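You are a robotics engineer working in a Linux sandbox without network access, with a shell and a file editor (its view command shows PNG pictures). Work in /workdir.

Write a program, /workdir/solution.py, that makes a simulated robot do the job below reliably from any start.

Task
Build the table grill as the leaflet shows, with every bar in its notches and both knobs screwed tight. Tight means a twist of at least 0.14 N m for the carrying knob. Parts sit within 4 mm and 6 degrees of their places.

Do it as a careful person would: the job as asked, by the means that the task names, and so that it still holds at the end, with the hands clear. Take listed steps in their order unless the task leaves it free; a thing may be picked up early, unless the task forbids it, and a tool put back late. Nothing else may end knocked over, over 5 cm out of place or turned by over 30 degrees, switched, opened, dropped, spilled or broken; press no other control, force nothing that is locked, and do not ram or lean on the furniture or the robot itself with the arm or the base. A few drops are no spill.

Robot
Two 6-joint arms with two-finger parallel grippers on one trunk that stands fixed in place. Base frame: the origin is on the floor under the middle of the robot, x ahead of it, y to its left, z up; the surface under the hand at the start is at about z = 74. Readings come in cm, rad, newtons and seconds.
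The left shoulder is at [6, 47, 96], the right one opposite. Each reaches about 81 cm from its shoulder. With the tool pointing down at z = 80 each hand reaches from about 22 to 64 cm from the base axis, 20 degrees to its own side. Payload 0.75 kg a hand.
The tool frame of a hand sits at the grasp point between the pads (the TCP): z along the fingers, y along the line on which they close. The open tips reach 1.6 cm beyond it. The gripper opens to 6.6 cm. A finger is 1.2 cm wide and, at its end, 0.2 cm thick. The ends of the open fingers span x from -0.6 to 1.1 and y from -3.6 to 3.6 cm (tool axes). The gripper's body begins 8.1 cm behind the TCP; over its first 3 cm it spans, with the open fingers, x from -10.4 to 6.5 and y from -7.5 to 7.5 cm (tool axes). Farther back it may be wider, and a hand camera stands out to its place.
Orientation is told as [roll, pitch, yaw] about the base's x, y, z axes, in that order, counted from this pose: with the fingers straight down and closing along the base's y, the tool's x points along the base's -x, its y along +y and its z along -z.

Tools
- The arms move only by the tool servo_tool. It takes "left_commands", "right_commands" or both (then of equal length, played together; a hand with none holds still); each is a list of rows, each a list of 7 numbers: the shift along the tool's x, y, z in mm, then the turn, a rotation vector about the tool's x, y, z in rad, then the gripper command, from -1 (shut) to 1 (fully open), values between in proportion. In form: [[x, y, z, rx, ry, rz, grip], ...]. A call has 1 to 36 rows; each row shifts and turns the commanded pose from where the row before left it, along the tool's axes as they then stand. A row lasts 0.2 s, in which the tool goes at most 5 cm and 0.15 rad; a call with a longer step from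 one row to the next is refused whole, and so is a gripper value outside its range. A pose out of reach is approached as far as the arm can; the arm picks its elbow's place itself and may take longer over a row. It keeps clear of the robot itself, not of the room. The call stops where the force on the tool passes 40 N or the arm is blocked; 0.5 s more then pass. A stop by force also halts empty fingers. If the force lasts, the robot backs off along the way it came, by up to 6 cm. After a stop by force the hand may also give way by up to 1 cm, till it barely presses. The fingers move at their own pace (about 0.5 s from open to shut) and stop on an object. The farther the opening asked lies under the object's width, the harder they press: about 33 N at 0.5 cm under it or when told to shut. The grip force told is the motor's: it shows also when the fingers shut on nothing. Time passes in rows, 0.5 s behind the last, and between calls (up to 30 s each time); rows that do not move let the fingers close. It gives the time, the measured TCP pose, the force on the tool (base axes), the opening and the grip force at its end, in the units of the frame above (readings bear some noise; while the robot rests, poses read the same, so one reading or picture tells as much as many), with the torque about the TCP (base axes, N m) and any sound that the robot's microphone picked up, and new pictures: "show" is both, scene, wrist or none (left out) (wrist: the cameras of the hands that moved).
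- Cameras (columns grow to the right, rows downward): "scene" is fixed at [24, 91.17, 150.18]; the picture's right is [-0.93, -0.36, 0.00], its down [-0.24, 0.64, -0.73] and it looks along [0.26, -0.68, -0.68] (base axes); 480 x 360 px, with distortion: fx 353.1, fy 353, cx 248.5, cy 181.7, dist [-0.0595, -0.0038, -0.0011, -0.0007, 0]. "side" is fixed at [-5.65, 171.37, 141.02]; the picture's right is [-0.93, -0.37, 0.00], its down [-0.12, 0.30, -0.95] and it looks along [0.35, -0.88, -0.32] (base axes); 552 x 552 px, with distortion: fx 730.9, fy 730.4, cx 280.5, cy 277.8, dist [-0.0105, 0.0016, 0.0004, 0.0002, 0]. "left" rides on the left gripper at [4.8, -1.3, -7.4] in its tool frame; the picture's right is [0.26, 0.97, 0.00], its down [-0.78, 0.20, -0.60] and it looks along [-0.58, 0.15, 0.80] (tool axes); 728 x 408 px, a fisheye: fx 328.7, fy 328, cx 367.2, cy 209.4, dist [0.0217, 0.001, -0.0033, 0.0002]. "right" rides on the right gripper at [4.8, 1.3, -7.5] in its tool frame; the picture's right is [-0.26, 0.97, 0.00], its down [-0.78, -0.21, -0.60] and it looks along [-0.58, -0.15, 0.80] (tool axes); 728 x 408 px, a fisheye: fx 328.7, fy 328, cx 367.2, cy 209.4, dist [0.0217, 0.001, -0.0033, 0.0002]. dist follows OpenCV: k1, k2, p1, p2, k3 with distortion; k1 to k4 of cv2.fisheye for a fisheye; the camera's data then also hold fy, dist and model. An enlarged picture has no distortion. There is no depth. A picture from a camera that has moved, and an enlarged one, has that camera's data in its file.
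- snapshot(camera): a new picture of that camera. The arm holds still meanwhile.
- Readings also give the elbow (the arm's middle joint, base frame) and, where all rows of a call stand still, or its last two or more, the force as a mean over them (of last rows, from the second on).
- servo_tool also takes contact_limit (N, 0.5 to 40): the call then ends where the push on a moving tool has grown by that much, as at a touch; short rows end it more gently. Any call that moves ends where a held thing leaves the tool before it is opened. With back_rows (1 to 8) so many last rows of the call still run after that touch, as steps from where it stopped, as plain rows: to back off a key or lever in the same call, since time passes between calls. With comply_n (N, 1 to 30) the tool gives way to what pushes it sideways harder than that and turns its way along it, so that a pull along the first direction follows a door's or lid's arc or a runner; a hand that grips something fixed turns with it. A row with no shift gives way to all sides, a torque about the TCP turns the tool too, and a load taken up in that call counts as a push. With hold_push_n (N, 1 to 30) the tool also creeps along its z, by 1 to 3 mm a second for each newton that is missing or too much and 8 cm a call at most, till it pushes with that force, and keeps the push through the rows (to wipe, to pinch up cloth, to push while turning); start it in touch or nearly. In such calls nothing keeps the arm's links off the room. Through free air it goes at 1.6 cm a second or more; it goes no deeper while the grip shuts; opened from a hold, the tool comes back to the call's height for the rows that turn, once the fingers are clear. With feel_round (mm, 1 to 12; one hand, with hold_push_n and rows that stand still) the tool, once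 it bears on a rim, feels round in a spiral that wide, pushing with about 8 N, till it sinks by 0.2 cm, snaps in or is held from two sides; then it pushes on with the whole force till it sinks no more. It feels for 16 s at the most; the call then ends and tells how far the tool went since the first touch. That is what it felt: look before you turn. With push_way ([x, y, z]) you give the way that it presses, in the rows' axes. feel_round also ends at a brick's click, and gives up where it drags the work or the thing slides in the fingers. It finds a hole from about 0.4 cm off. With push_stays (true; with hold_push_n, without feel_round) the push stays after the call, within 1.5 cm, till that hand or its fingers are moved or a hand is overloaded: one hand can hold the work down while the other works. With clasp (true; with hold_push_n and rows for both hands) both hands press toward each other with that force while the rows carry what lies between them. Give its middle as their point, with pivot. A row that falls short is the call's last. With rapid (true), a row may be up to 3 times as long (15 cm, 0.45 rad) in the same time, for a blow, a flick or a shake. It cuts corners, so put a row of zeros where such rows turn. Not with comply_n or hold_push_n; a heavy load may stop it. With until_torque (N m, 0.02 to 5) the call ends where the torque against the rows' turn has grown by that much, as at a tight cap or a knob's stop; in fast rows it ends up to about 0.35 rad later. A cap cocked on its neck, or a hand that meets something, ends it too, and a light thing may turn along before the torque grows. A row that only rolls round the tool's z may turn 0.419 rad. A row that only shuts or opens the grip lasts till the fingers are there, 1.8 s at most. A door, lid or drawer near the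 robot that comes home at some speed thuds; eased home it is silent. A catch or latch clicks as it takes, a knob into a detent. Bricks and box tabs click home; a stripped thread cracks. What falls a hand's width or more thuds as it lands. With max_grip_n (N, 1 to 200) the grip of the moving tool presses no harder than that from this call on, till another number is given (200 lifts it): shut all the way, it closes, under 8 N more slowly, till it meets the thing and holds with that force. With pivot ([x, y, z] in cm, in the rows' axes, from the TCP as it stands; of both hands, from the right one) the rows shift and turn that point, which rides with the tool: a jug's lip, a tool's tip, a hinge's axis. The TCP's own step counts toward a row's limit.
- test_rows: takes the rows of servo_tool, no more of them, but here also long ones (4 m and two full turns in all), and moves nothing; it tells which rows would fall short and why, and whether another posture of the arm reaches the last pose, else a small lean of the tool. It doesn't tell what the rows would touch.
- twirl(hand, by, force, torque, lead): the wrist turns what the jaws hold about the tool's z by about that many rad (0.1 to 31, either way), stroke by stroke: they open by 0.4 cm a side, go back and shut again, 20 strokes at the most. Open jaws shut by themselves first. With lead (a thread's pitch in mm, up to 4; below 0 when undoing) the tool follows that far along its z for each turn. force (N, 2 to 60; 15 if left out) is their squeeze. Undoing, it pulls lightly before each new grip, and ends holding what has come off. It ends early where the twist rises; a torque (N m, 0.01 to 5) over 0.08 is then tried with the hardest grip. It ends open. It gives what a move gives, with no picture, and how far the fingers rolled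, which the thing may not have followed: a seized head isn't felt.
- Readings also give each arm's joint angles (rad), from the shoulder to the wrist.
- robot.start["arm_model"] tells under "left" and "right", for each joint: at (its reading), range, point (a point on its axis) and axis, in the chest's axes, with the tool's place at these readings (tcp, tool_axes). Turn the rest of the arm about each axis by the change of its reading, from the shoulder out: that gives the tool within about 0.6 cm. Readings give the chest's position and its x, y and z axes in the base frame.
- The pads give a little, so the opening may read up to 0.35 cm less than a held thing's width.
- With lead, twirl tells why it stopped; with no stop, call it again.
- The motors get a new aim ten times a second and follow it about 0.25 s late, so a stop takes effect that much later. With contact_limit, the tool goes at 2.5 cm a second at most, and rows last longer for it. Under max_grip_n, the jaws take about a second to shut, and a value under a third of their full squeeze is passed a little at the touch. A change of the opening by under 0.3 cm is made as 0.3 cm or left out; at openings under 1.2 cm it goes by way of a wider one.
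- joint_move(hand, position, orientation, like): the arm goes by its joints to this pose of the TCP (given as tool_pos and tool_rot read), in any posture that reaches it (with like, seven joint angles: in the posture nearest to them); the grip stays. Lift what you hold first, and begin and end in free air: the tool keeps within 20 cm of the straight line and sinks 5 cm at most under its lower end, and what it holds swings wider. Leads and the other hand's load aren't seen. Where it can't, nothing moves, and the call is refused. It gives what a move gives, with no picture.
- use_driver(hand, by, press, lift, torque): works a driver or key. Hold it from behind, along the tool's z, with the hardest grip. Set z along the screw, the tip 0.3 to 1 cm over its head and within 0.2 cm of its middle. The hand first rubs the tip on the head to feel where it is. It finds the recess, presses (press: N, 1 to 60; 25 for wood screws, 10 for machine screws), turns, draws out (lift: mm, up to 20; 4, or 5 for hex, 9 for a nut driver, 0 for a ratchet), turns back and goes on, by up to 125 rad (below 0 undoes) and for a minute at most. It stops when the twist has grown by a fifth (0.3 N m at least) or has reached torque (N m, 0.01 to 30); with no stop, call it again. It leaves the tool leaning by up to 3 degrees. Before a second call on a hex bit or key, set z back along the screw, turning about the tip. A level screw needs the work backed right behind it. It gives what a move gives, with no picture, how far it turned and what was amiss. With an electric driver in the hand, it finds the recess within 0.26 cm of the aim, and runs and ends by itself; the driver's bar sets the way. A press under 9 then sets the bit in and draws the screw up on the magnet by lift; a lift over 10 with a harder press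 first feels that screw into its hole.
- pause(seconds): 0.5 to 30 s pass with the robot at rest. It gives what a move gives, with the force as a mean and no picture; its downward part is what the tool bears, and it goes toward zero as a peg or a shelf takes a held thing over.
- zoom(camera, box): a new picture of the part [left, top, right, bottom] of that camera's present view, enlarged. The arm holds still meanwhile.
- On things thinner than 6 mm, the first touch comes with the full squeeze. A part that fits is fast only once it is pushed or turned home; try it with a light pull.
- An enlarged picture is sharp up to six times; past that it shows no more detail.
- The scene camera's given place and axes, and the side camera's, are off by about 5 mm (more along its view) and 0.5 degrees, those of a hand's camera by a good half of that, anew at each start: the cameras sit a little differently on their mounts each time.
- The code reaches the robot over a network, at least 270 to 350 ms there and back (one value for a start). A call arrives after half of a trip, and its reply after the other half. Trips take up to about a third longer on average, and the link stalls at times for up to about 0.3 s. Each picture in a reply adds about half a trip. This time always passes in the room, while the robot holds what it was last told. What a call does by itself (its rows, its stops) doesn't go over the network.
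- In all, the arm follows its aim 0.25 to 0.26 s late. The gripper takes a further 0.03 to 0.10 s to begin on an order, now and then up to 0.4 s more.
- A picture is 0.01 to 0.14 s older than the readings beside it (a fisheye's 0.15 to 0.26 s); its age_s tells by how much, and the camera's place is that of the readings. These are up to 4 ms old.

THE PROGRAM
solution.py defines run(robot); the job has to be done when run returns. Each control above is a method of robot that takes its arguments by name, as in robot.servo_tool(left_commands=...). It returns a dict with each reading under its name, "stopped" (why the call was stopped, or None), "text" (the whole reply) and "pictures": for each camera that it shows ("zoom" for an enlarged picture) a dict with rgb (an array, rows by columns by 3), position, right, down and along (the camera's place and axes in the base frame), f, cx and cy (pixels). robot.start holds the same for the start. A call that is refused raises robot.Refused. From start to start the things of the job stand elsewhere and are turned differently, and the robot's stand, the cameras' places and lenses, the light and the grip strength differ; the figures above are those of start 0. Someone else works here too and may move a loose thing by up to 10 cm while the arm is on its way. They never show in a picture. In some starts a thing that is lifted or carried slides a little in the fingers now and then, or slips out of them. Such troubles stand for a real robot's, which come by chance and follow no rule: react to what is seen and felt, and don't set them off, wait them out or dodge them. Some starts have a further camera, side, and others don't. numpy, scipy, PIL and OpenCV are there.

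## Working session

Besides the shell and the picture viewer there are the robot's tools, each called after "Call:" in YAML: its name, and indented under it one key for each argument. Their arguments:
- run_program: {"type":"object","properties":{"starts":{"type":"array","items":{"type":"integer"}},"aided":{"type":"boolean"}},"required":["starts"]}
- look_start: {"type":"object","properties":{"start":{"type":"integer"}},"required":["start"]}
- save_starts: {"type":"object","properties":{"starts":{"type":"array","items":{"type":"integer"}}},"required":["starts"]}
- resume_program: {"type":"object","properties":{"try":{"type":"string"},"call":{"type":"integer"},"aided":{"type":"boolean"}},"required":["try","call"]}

Start 0 reads:
clock: 0.0
left_tool_pos: [36.7, 20.12, 104.03]
left_tool_rot: [0.009, 0.009, 0.0]
left_force: [0.6, -0.3, -0.2]
left_ft_torque: [0.01, -0.02, -0.01]
left_finger_gap: 6.59
left_grip_force: 0.2
left_joint angles: [0.719, 0.175, 0.0, 1.414, -0.002, 1.566, 0.719]
left_elbow: [14.3, 39.69, 124.51]
right_tool_pos: [33.89, -10.17, 104.73]
right_tool_rot: [-0.009, 0.005, 0.002]
right_force: [0.0, 0.0, 0.5]
right_ft_torque: [-0.01, 0.02, -0.01]
right_finger_gap: 6.59
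right_grip_force: 0.1
right_joint angles: [0.923, 0.377, 0.0, 1.093, 0.0, 1.682, 0.922]
right_elbow: [16.0, -33.79, 121.7]
chest position: [0.01, -0.01, 95.99]
chest axes: [[1.0, 0.0004, 0.0], [-0.0004, 1.0, 0.0], [0.0, 0.0, 1.0]]
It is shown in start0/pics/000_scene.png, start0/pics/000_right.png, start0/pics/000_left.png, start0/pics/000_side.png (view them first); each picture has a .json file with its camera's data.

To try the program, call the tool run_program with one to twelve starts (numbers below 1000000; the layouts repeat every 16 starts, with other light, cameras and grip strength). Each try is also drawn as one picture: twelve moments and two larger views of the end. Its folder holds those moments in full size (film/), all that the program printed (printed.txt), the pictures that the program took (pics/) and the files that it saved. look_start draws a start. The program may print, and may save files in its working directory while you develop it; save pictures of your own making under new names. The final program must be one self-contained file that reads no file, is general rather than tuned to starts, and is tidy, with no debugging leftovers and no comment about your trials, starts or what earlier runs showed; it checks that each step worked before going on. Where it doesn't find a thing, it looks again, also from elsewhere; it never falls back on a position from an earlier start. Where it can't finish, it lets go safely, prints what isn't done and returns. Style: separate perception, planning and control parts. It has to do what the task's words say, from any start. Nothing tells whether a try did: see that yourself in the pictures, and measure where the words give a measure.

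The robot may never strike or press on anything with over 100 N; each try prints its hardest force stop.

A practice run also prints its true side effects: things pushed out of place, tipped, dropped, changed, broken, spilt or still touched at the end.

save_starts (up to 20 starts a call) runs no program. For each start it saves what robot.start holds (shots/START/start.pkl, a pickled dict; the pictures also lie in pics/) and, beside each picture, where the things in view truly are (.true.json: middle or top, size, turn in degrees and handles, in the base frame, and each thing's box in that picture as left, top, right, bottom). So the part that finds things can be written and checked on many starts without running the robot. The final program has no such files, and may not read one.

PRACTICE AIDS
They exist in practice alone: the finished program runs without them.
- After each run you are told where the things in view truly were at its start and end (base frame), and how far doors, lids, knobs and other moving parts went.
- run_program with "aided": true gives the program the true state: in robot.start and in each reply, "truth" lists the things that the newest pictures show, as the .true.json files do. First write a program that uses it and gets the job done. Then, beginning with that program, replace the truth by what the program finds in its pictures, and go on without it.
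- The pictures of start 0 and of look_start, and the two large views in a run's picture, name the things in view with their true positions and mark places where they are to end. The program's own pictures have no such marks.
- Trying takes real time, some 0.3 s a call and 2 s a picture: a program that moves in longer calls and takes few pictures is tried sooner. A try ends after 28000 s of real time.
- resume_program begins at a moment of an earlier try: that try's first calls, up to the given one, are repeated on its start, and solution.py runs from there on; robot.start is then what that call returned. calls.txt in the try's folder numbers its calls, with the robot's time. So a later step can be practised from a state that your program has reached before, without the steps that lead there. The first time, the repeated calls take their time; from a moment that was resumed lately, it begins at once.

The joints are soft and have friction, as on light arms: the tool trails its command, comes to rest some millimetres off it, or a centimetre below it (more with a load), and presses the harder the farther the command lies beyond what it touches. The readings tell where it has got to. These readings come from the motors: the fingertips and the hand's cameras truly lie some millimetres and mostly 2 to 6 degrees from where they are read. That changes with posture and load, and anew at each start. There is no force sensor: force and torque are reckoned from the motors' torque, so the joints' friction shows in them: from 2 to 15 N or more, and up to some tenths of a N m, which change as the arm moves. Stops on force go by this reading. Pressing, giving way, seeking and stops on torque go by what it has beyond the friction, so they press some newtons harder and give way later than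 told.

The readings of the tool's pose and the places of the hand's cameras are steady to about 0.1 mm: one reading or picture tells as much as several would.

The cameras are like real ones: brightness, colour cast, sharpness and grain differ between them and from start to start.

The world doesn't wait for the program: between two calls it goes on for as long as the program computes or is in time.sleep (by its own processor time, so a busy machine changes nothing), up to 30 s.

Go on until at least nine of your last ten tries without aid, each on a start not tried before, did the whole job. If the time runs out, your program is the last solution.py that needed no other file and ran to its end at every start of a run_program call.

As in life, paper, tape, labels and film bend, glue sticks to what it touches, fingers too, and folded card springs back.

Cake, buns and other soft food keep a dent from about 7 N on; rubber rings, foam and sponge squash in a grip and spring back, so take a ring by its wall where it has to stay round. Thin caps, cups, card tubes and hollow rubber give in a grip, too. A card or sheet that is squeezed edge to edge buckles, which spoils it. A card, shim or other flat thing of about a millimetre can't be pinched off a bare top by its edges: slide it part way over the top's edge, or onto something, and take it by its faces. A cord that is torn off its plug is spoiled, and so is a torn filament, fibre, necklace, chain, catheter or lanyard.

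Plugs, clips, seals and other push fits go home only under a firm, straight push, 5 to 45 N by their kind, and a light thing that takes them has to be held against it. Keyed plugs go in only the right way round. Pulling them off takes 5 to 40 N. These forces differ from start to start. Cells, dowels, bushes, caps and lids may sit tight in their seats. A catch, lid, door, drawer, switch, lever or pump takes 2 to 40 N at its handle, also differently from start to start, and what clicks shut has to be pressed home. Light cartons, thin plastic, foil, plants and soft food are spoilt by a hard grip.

```bash
cd /workdir; ls -laR . | head -50; cat start0/pics/*.json; nproc; free -g; python3 -c "import sys, numpy, scipy, cv2, PIL; print(sys.version, numpy.__version__, scipy.__version__, cv2.__version__)"
```

```text
.:
total 16
drwxr-xr-x  4 agent agent 4096 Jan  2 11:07 .
drwxr-xr-x 22 root  root  4096 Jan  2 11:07 ..
drwxr-xr-x  2 agent agent 4096 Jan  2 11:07 pics
drwxr-xr-x  3 agent agent 4096 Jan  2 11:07 start0

./pics:
total 8
drwxr-xr-x 2 agent agent 4096 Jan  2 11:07 .
drwxr-xr-x 4 agent agent 4096 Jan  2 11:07 ..

./start0:
total 12
drwxr-xr-x 3 agent agent 4096 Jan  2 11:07 .
drwxr-xr-x 4 agent agent 4096 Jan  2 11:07 ..
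drwxr-xr-x 2 agent agent 4096 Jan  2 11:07 pics

./start0/pics:
total 1500
drwxr-xr-x 2 agent agent   4096 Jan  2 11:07 .
drwxr-xr-x 3 agent agent   4096 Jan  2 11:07 ..
-rw-r--r-- 1 agent agent    268 Jan  1  1970 000_left.json
-rw-r--r-- 1 agent agent 412846 Jan  1  1970 000_left.png
-rw-r--r-- 1 agent agent    272 Jan  1  1970 000_right.json
-rw-r--r-- 1 agent agent 403890 Jan  1  1970 000_right.png
-rw-r--r-- 1 agent agent    276 Jan  1  1970 000_scene.json
-rw-r--r-- 1 agent agent 264644 Jan  1  1970 000_scene.png
-rw-r--r-- 1 agent agent    272 Jan  1  1970 000_side.json
-rw-r--r-- 1 agent agent 422824 Jan  1  1970 000_side.png
{"position": [31.92, 18.76, 111.46], "right": [-0.2555, 0.9667, 0.0104], "down": [0.7806, 0.2, 0.5922], "along": [0.5704, 0.1594, -0.8058], "f": 328.7, "cx": 367.2, "cy": 209.4, "fy": 328.0, "dist": [0.0217, 0.001, -0.0033, 0.0002], "model": "fisheye", "age_s": 0.182}{"position": [29.17, -8.74, 112.35], "right": [0.2547, 0.967, -0.0115], "down": [0.7795, -0.1983, 0.5942], "along": [0.5723, -0.1603, -0.8042], "f": 328.7, "cx": 367.2, "cy": 209.4, "fy": 328.0, "dist": [0.0217, 0.001, -0.0033, 0.0002], "model": "fisheye", "age_s": 0.231}{"position": [24.0, 91.17, 150.18], "right": [-0.9339, -0.3576, 0.0], "down": [-0.2446, 0.6388, -0.7295], "along": [0.2609, -0.6812, -0.684], "f": 353.1, "cx": 248.5, "cy": 181.7, "fy": 353.0, "dist": [-0.0595, -0.0038, -0.0011, -0.0007, 0], "model": "radial", "age_s": 0.137}{"position": [-5.65, 171.37, 141.02], "right": [-0.9286, -0.371, 0.0], "down": [-0.12, 0.3003, -0.9463], "along": [0.351, -0.8788, -0.3234], "f": 730.9, "cx": 280.5, "cy": 277.8, "fy": 730.4, "dist": [-0.0105, 0.0016, 0.0004, 0.0002, 0], "model": "radial", "age_s": 0.118}2
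               total        used        free      shared  buff/cache   available
Mem:               3           0           3           0           0           3
Swap:              0           0           0
3.13.15 (main, Aug  5 2026, 12:25:43) [GCC 15.3.0] 2.3.5 1.16.1 4.12.0
```

View /workdir/start0/pics/000_scene.png

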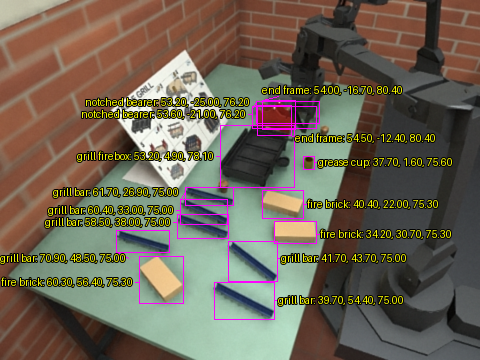

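View /workdir/start0/pics/000_right.png

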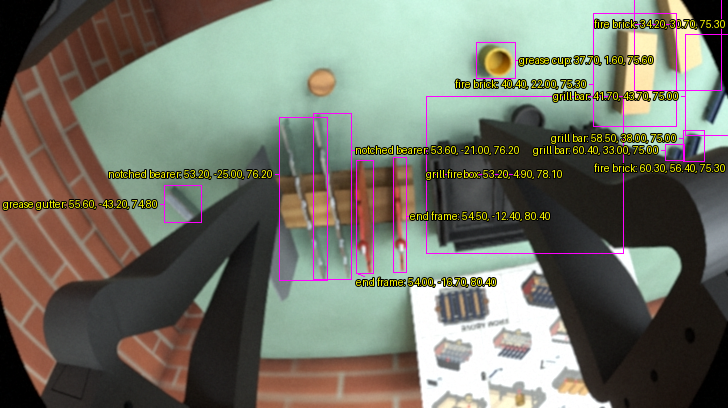

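View /workdir/start0/pics/000_left.png

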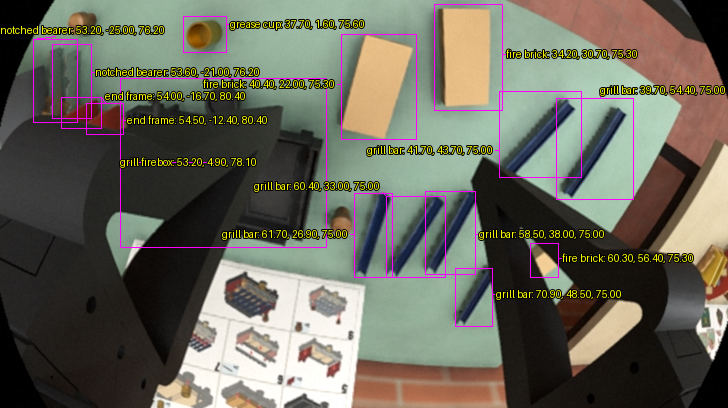

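View /workdir/start0/pics/000_side.png

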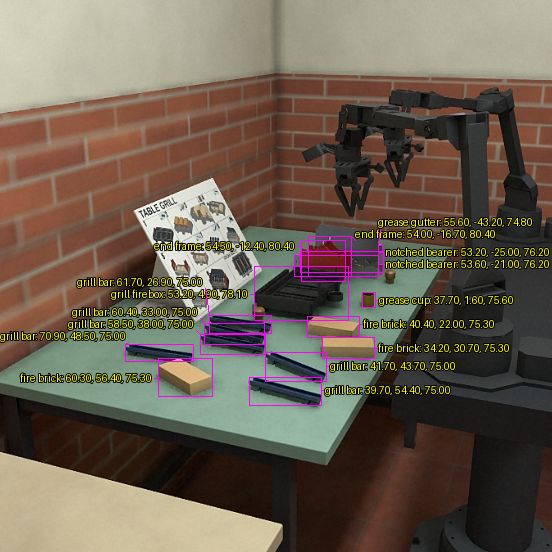

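Call:
save_starts:
  starts: [0,1,2,3,4,5,6,7,8,9,10,11,12,13,14,15]

```text
shots/0: start.pkl, pics/000_scene.true.json, pics/000_right.true.json, pics/000_left.true.json, pics/000_side.true.json
shots/1: start.pkl, pics/000_scene.true.json, pics/000_right.true.json, pics/000_left.true.json, pics/000_side.true.json
shots/2: start.pkl, pics/000_scene.true.json, pics/000_right.true.json, pics/000_left.true.json, pics/000_side.true.json
shots/3: start.pkl, pics/000_scene.true.json, pics/000_right.true.json, pics/000_left.true.json, pics/000_side.true.json
shots/4: start.pkl, pics/000_scene.true.json, pics/000_right.true.json, pics/000_left.true.json, pics/000_side.true.json
shots/5: start.pkl, pics/000_scene.true.json, pics/000_right.true.json, pics/000_left.true.json, pics/000_side.true.json
shots/6: start.pkl, pics/000_scene.true.json, pics/000_right.true.json, pics/000_left.true.json, pics/000_side.true.json
shots/7: start.pkl, pics/000_scene.true.json, pics/000_right.true.json, pics/000_left.true.json, pics/000_side.true.json
shots/8: start.pkl, pics/000_scene.true.json, pics/000_right.true.json, pics/000_left.true.json, pics/000_side.true.json
shots/9: start.pkl, pics/000_scene.true.json, pics/000_right.true.json, pics/000_left.true.json, pics/000_side.true.json
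shots/10: start.pkl, pics/000_scene.true.json, pics/000_right.true.json, pics/000_left.true.json, pics/000_side.true.json
shots/11: start.pkl, pics/000_scene.true.json, pics/000_right.true.json, pics/000_left.true.json, pics/000_side.true.json
shots/12: start.pkl, pics/000_scene.true.json, pics/000_right.true.json, pics/000_left.true.json, pics/000_side.true.json
shots/13: start.pkl, pics/000_scene.true.json, pics/000_right.true.json, pics/000_left.true.json, pics/000_side.true.json
shots/14: start.pkl, pics/000_scene.true.json, pics/000_right.true.json, pics/000_left.true.json, pics/000_side.true.json
shots/15: start.pkl, pics/000_scene.true.json, pics/000_right.true.json, pics/000_left.true.json, pics/000_side.true.json
```

```bash
cd /workdir; cat > solution.py <<'EOF'
import numpy as np, cv2
def run(robot):
    print({k:v for k,v in robot.start.items() if k not in ('pictures',)})
    def z(cam, box, name):
        r = robot.zoom(camera=cam, box=box)
        p = r['pictures']['zoom']
        print(name, {k:v for k,v in p.items() if k!='rgb'}, p['rgb'].shape)
        print(r['text'])
        cv2.imwrite(name+'.png', p['rgb'][:,:,::-1])
    z('side',[125,170,275,330],'z_side_leaf')
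    z('side',[240,215,400,330],'z_side_box')
    z('scene',[100,45,230,190],'z_scene_leaf')
    z('scene',[210,90,340,200],'z_scene_box')
    z('right',[250,90,450,290],'z_right_rack')
    z('left',[130,230,370,408],'z_left_leaf')
EOF
```

```text
(no output)
```

Call:
run_program:
  starts: [0]
  aided: true

```text
start 0: the program ran to its end; ended at 3 s after 6 calls; force stops 0; side effects: none; picture: runs/002_start0/film.png
truly, at the start (base frame, cm): grill firebox middle [53.2, 4.9, 78.1], turned -91.0 degrees; fire brick middle [60.3, 56.4, 75.3], turned 64.0 degrees; fire brick middle [34.2, 30.7, 75.3], turned -71.0 degrees; fire brick middle [40.4, 22.0, 75.3], turned -91.0 degrees; end frame middle [54.5, -12.4, 80.4], turned -6.0 degrees; notched bearer middle [53.6, -21.0, 76.2], turned -6.0 degrees; end frame middle [54.0, -16.7, 80.4], turned -6.0 degrees; notched bearer middle [53.2, -25.0, 76.2], turned -6.0 degrees; grill bar middle [41.7, 43.7, 75.0], turned 69.0 degrees; grill bar middle [70.9, 48.5, 75.0], turned 93.0 degrees; grill bar middle [58.5, 38.0, 75.0], turned -93.0 degrees; grill bar middle [60.4, 33.0, 75.0], turned -99.0 degrees; grill bar middle [61.7, 26.9, 75.0], turned -90.0 degrees; grill bar middle [39.7, 54.4, 75.0], turned 82.0 degrees; grease cup middle [37.7, 1.6, 75.6], turned 165.0 degrees; grease gutter middle [55.6, -43.2, 74.8], turned -158.0 degrees
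truly, at the end (base frame, cm): grill firebox middle [53.2, 4.9, 78.1], turned -91.0 degrees; fire brick middle [60.3, 56.4, 75.3], turned 64.0 degrees; fire brick middle [34.2, 30.7, 75.3], turned -71.0 degrees; fire brick middle [40.4, 22.0, 75.3], turned -91.0 degrees; end frame middle [54.5, -12.4, 80.4], turned -6.0 degrees; notched bearer middle [53.6, -21.0, 76.2], turned -6.0 degrees; end frame middle [54.0, -16.7, 80.4], turned -6.0 degrees; notched bearer middle [53.2, -25.0, 76.2], turned -6.0 degrees; grill bar middle [41.7, 43.7, 75.0], turned 69.0 degrees; grill bar middle [70.9, 48.5, 75.0], turned 93.0 degrees; grill bar middle [58.5, 38.0, 75.0], turned -93.0 degrees; grill bar middle [60.4, 33.0, 75.0], turned -99.0 degrees; grill bar middle [61.7, 26.9, 75.0], turned -90.0 degrees; grill bar middle [39.7, 54.4, 75.0], turned 82.0 degrees; grease cup middle [37.7, 1.6, 75.6], turned 165.0 degrees; grease gutter middle [55.6, -43.2, 74.8], turned -158.0 degrees
': [[-3.05433, 3.05433], [-1.81514, 1.22173], [0.0, 0.0], [0.03491, 3.10669], [-3.05433, 3.05433], [-1.8326, 2.19911], [-3.05433, 3.05433]], 'point': [[6.0, -47.0, -4.8], [6.0, -47.0, 0.0], [6.0, -47.0, 0.0], [16.01, -33.78, 25.7], [28.02, -17.91, 27.7], [34.02, -9.98, 28.71], [33.95, -10.08, 18.23]], 'axis': [[0.0, 0.0, 1.0], [-0.7974, 0.6035, 0.0], [0.0, 0.0, 0.0], [-0.7974, 0.6035, 0.0], [0.6004, 0.7934, 0.1003], [-0.7974, 0.6035, -0.0003], [-0.0068, -0.0096, -0.9999]], 'slides': [False, False, False, False, False, False, False], 'tcp': [33.89, -10.17, 8.73], 'tool_axes': [[-1.0, -0.0009, 0.006], [-0.0009, 1.0, -0.0096], [-0.006, -0.0096, -0.9999]]}}}
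z_side_leaf {'position': array([ -5.65, 171.37, 141.02]), 'right': array([-0.9286, -0.371 ,  0.    ]), 'down': array([-0.12  ,  0.3003, -0.9463]), 'along': array([ 0.351 , -0.8788, -0.3234]), 'f': 2518.8, 'cx': 553.6, 'cy': 371.9, 'age_s': 0.108} (552, 552, 3)
3.45 times; it has an f, cx and cy of its own
z_side_box {'position': array([ -5.65, 171.37, 141.02]), 'right': array([-0.9286, -0.371 ,  0.    ]), 'down': array([-0.12  ,  0.3003, -0.9463]), 'along': array([ 0.351 , -0.8788, -0.3234]), 'f': 2521.4, 'cx': 139.6, 'cy': 294.3, 'age_s': 0.132} (552, 552, 3)
3.45 times; it has an f, cx and cy of its own
z_scene_leaf {'position': array([ 24.  ,  91.17, 150.18]), 'right': array([-0.9339, -0.3576,  0.    ]), 'down': array([-0.2446,  0.6388, -0.7295]), 'along': array([ 0.2609, -0.6812, -0.684 ]), 'f': 856.2, 'cx': 445.7, 'cy': 337.7, 'age_s': 0.122} (358, 480, 3)
2.42 times; it has an f, cx and cy of its own
z_scene_box {'position': array([ 24.  ,  91.17, 150.18]), 'right': array([-0.9339, -0.3576,  0.    ]), 'down': array([-0.2446,  0.6388, -0.7295]), 'along': array([ 0.2609, -0.6812, -0.684 ]), 'f': 1141.8, 'cx': 153.2, 'cy': 298.8, 'age_s': 0.119} (358, 480, 3)
3.23 times; it has an f, cx and cy of its own
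z_right_rack {'position': array([ 29.15,  -8.77, 112.37]), 'right': array([ 0.2551,  0.9668, -0.0133]), 'down': array([ 0.7801, -0.1977,  0.5936]), 'along': array([ 0.5712, -0.1618, -0.8047]), 'f': 1107.7, 'cx': 430.2, 'cy': 438.9, 'age_s': 0.234} (728, 728, 3)
3.37 times; it has an f, cx and cy of its own
z_left_leaf {'position': array([ 31.93,  18.75, 111.46]), 'right': array([-0.2551,  0.9668,  0.0104]), 'down': array([0.7807, 0.1997, 0.5922]), 'along': array([ 0.5704,  0.1592, -0.8058]), 'f': 708.1, 'cx': 720.9, 'cy': 38.9, 'age_s': 0.205} (728, 728, 3)
2.15 times; it has an f, cx and cy of its own
```

```bash
cd /workdir; ls -R runs | head -60; cat runs/002_start0/printed.txt | head -c 6000; echo; cat shots/0/pics/000_scene.true.json
```

```text
runs:
002_start0

runs/002_start0:
calls.txt
film
film.png
pics
printed.txt
solution.py
z_left_leaf.png
z_right_rack.png
z_scene_box.png
z_scene_leaf.png
z_side_box.png
z_side_leaf.png

runs/002_start0/film:
00_0s.png
01_0s.png
02_0s.png
03_0s.png
04_0s.png
05_0s.png
06_3s.png
07_3s.png
08_3s.png
09_3s.png
10_3s.png
11_3s.png

runs/002_start0/pics:
000_left.json
000_left.png
000_right.json
000_right.png
000_scene.json
000_scene.png
000_side.json
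000_side.png
001_zoom.json
001_zoom.png
002_zoom.json
002_zoom.png
003_zoom.json
003_zoom.png
004_zoom.json
004_zoom.png
005_zoom.json
005_zoom.png
006_zoom.json
006_zoom.png
{'stopped': None, 'text': 'clock: 0.0\nleft_tool_pos: [36.7, 20.12, 104.03]\nleft_tool_rot: [0.009, 0.009, 0.0]\nleft_force: [0.6, -0.3, -0.2]\nleft_ft_torque: [0.01, -0.02, -0.01]\nleft_finger_gap: 6.59\nleft_grip_force: 0.2\nleft_joint angles: [0.719, 0.175, 0.0, 1.414, -0.002, 1.566, 0.719]\nleft_elbow: [14.3, 39.69, 124.51]\nright_tool_pos: [33.89, -10.17, 104.73]\nright_tool_rot: [-0.009, 0.005, 0.002]\nright_force: [0.0, 0.0, 0.5]\nright_ft_torque: [-0.01, 0.02, -0.01]\nright_finger_gap: 6.59\nright_grip_force: 0.1\nright_joint angles: [0.923, 0.377, 0.0, 1.093, 0.0, 1.682, 0.922]\nright_elbow: [16.0, -33.79, 121.7]\nchest position: [0.01, -0.01, 95.99]\nchest axes: [[1.0, 0.0004, 0.0], [-0.0004, 1.0, 0.0], [0.0, 0.0, 1.0]]', 'clock': 0.0, 'left_tool_pos': [36.7, 20.12, 104.03], 'left_tool_rot': [0.009, 0.009, 0.0], 'left_force': [0.6, -0.3, -0.2], 'left_ft_torque': [0.01, -0.02, -0.01], 'left_finger_gap': 6.59, 'left_grip_force': 0.2, 'left_joint angles': [0.719, 0.175, 0.0, 1.414, -0.002, 1.566, 0.719], 'left_elbow': [14.3, 39.69, 124.51], 'right_tool_pos': [33.89, -10.17, 104.73], 'right_tool_rot': [-0.009, 0.005, 0.002], 'right_force': [0.0, 0.0, 0.5], 'right_ft_torque': [-0.01, 0.02, -0.01], 'right_finger_gap': 6.59, 'right_grip_force': 0.1, 'right_joint angles': [0.923, 0.377, 0.0, 1.093, 0.0, 1.682, 0.922], 'right_elbow': [16.0, -33.79, 121.7], 'chest position': [0.01, -0.01, 95.99], 'chest axes': [[1.0, 0.0004, 0.0], [-0.0004, 1.0, 0.0], [0.0, 0.0, 1.0]], 'truth': [{'name': 'grill firebox', 'centre': [53.2, 4.9, 78.1], 'size': [25.2, 19.8, 8.2], 'yaw': -91.0, 'tilt': 0, 'foot_top_z': [74.0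, 82.2]}, {'name': 'fire brick', 'centre': [60.3, 56.4, 75.3], 'size': [5.2, 11.0, 2.6], 'yaw': 64.0, 'tilt': 0, 'foot_top_z': [74.0, 76.6]}, {'name': 'fire brick', 'centre': [34.2, 30.7, 75.3], 'size': [5.2, 11.0, 2.6], 'yaw': -71.0, 'tilt': 0, 'foot_top_z': [74.0, 76.6]}, {'name': 'fire brick', 'centre': [40.4, 22.0, 75.3], 'size': [5.2, 11.0, 2.6], 'yaw': -91.0, 'tilt': 0, 'foot_top_z': [74.0, 76.6]}, {'name': 'end frame', 'centre': [54.5, -12.4, 80.4], 'size': [13.0, 1.4, 10.8], 'yaw': -6.0, 'tilt': 0, 'foot_top_z': [75.0, 85.8]}, {'name': 'notched bearer', 'centre': [53.6, -21.0, 76.2], 'size': [26.2, 0.4, 2.4], 'yaw': -6.0, 'tilt': 0, 'foot_top_z': [75.0, 77.4]}, {'name': 'end frame', 'centre': [54.0, -16.7, 80.4], 'size': [13.0, 1.4, 10.8], 'yaw': -6.0, 'tilt': 0, 'foot_top_z': [75.0, 85.8]}, {'name': 'notched bearer', 'centre': [53.2, -25.0, 76.2], 'size': [26.2, 0.4, 2.4], 'yaw': -6.0, 'tilt': 0, 'foot_top_z': [75.0, 77.4]}, {'name': 'grill bar', 'centre': [41.7, 43.7, 75.0], 'size': [1.8, 15.0, 1.9], 'yaw': 69.0, 'tilt': 0, 'foot_top_z': [74.0, 75.9]}, {'name': 'grill bar', 'centre': [70.9, 48.5, 75.0], 'size': [1.8, 15.0, 1.9], 'yaw': 93.0, 'tilt': 0, 'foot_top_z': [74.0, 75.9]}, {'name': 'grill bar', 'centre': [58.5, 38.0, 75.0], 'size': [1.8, 15.0, 1.9], 'yaw': -93.0, 'tilt': 0, 'foot_top_z': [74.0, 75.9]}, {'name': 'grill bar', 'centre': [60.4, 33.0, 75.0], 'size': [1.8, 15.0, 1.9], 'yaw': -99.0, 'tilt': 0, 'foot_top_z': [74.0, 75.9]}, {'name': 'grill bar', 'centre': [61.7, 26.9, 75.0], 'size': [1.8, 15.0, 1.9], 'yaw': -90.0, 'tilt': 0, 'foot_top_z': [74.0, 75.9]}, {'name': 'grill bar', 'centre': [39.7, 54.4, 75.0], 'size': [1.8, 15.0, 1.9], 'yaw': 82.0, 'tilt': 0, 'foot_top_z': [74.0, 75.9]}, {'name': 'grease cup', 'centre': [37.7, 1.6, 75.6], 'size': [3.2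, 3.2, 3.2], 'yaw': 165.0, 'tilt': 0, 'foot_top_z': [74.0, 77.2]}, {'name': 'grease gutter', 'centre': [55.6, -43.2, 74.8], 'size': [20.0, 2.2, 1.7], 'yaw': -158.0, 'tilt': 0, 'foot_top_z': [74.0, 75.7]}], 'arm_model': {'left': {'at': [0.71995, 0.17453, 0.0, 1.41372, -0.00122, 1.56608, 0.7182], 'range': [[-3.05433, 3.05433], [-1.81514, 1.22173], [0.0, 0.0], [0.03491, 3.10669], [-3.05433, 3.05433], [-1.8326, 2.19911], [-3.05433, 3.05433]], 'point': [[6.0, 47.0, -4.81], [6.0, 47.0, 0.0], [6.0, 47.0, 0.0], [14.33, 39.7, 28.51], [29.36, 26.52, 28.16], [36.88, 19.92, 27.99], [36.79, 20.02, 17.52]], 'axis': [[0.0, 0.0, -1.0], [0.6593, 0.7519, 0.0], [0.0, 0.0, 0.0], [0.6593, 0.7519, 0.0], [-0.7518, 0.6592, 0.0174], [0.6593, 0.7519, 0.0012], [0.0087, -0.0093, 0.9999]], 'slides': [False, False, False, False, False, False, False], 'tcp': [36.71, 20.11, 8.02], 'tool_axes': [[-1.0, 0.0008, 0.008], [0.0009, 1.0, 0.0093], [-0.008, 0.0093, -0.9999]]}, 'right': {'at': [0.92293, 0.37717, 0.0, 1.09327, -0.00035, 1.68302, 0.92118], 'range': [[-3.05433, 3.05433], [-1.81514, 1.22173], [0.0, 0.0], [0.03491, 3.10669], [-3.05433, 3.05433], [-1.8326, 2.19911], [-3.05433, 3.05433]], 'point': [[6.0, -47.0, -4.8], [6.0, -47.0, 0.0], [6.0, -47.0, 0.0], [16.01, -33.78, 25.7], [28.02, -17.91, 27.7], [34.02, -9.98, 28.71], [33.95, -10.08, 18.23]], 'axis': [[0.0, 0.0, 1.0], [-0.7974, 0.6035, 0.0], [0.0, 0.0, 0.0], [-0.7974, 0.6035, 0.0], [0.6004, 0.7934, 0.1003], [-0.7974, 0.6035, -0.0003], [-0.0068, -0.0096, -0.9999]], 'slides': [False, False, False, False, False, False, False], 'tcp': [33.89, -10.17, 8.73], 'tool_axes': [[-1.0, -0.0009, 0.006], [-0.0009, 1.0, -0.0096], [-0.006, -0.0096, -0.9999]]}}}
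z_side_leaf {'position': array([ -5.65, 171.37, 141.02]), 'right': array([-0.9286, -0.371 ,  0.    ]), 'down': array([-0.12  ,  0.3003, -0.9463]), 'along': array([ 0.351 , -0.8788, -0.3234]), 'f': 2518.8, 'cx': 553.6, 'cy': 371.9, 'age_s': 0.108} (552, 552, 3)
3.45 times; it has an f, cx and cy of its own
z_side_box {'position': array([ -5.65, 171.37, 141.02]), 'right': array([-0.9286, -0.371 ,  0.    ]), 'down': array([-0.12  ,  0.3003, -0.9463]), 'along': array([ 0.351 , -0.8788, -0.3234]), 'f': 2521.4, 'cx': 139.6, 'cy': 294.3, 'age_s': 0.132} (552, 552, 3)
3.45 times; it has an f, cx and cy of its own
z_scene_leaf {'position': array([ 24.  ,  91.17, 150.18]), 'right': array([-0.9339, -0.3576,  0.    ]), 'down': array([-0.2446,  0.6388, -0.7295]), 'along': array([ 0.2609, -0.6812, -0.684 ]), 'f': 856.2, 'cx': 445.7, 'cy': 337.7, 'age_s': 0.122} (358, 480, 
{"time_s": 0.0, "things": [{"name": "grill firebox", "centre": [53.2, 4.9, 78.1], "size": [25.2, 19.8, 8.2], "yaw": -91.0, "tilt": 0, "foot_top_z": [74.0, 82.2], "box": [220, 125, 294, 187]}, {"name": "fire brick", "centre": [60.3, 56.4, 75.3], "size": [5.2, 11.0, 2.6], "yaw": 64.0, "tilt": 0, "foot_top_z": [74.0, 76.6], "box": [139, 256, 183, 303]}, {"name": "fire brick", "centre": [34.2, 30.7, 75.3], "size": [5.2, 11.0, 2.6], "yaw": -71.0, "tilt": 0, "foot_top_z": [74.0, 76.6], "box": [274, 221, 316, 243]}, {"name": "fire brick", "centre": [40.4, 22.0, 75.3], "size": [5.2, 11.0, 2.6], "yaw": -91.0, "tilt": 0, "foot_top_z": [74.0, 76.6], "box": [262, 190, 303, 218]}, {"name": "end frame", "centre": [54.5, -12.4, 80.4], "size": [13.0, 1.4, 10.8], "yaw": -6.0, "tilt": 0, "foot_top_z": [75.0, 85.8], "box": [257, 105, 291, 135]}, {"name": "notched bearer", "centre": [53.6, -21.0, 76.2], "size": [26.2, 0.4, 2.4], "yaw":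 -6.0, "tilt": 0, "foot_top_z": [75.0, 77.4], "box": [252, 106, 316, 128]}, {"name": "end frame", "centre": [54.0, -16.7, 80.4], "size": [13.0, 1.4, 10.8], "yaw": -6.0, "tilt": 0, "foot_top_z": [75.0, 85.8], "box": [262, 100, 295, 129]}, {"name": "notched bearer", "centre": [53.2, -25.0, 76.2], "size": [26.2, 0.4, 2.4], "yaw": -6.0, "tilt": 0, "foot_top_z": [75.0, 77.4], "box": [256, 101, 319, 123]}, {"name": "grill bar", "centre": [41.7, 43.7, 75.0], "size": [1.8, 15.0, 1.9], "yaw": 69.0, "tilt": 0, "foot_top_z": [74.0, 75.9], "box": [228, 241, 277, 281]}, {"name": "grill bar", "centre": [70.9, 48.5, 75.0], "size": [1.8, 15.0, 1.9], "yaw": 93.0, "tilt": 0, "foot_top_z": [74.0, 75.9], "box": [116, 230, 169, 252]}, {"name": "grill bar", "centre": [58.5, 38.0, 75.0], "size": [1.8, 15.0, 1.9], "yaw": -93.0, "tilt": 0, "foot_top_z": [74.0, 75.9], "box": [177, 214, 228, 238]}, {"name": "grill bar", "centre": [60.4, 33.0, 75.0], "size": [1.8, 15.0, 1.9], "yaw": -99.0, "tilt": 0, "foot_top_z": [74.0, 75.9], "box": [180, 199, 227, 224]}, {"name": "grill bar", "centre": [61.7, 26.9, 75.0], "size": [1.8, 15.0, 1.9], "yaw": -90.0, "tilt": 0, "foot_top_z": [74.0, 75.9], "box": [185, 187, 233, 205]}, {"name": "grill bar", "centre": [39.7, 54.4, 75.0], "size": [1.8, 15.0, 1.9], "yaw": 82.0, "tilt": 0, "foot_top_z": [74.0, 75.9], "box": [214, 282, 274, 319]}, {"name": "grease cup", "centre": [37.7, 1.6, 75.6], "size": [3.2, 3.2, 3.2], "yaw": 165.0, "tilt": 0, "foot_top_z": [74.0, 77.2], "box": [303, 156, 314, 169]}, {"name": "grease gutter", "centre": [55.6, -43.2, 74.8], "size": [20.0, 2.2, 1.7], "yaw": -158.0, "tilt": 0, "foot_top_z": [74.0, 75.7]}]}
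```

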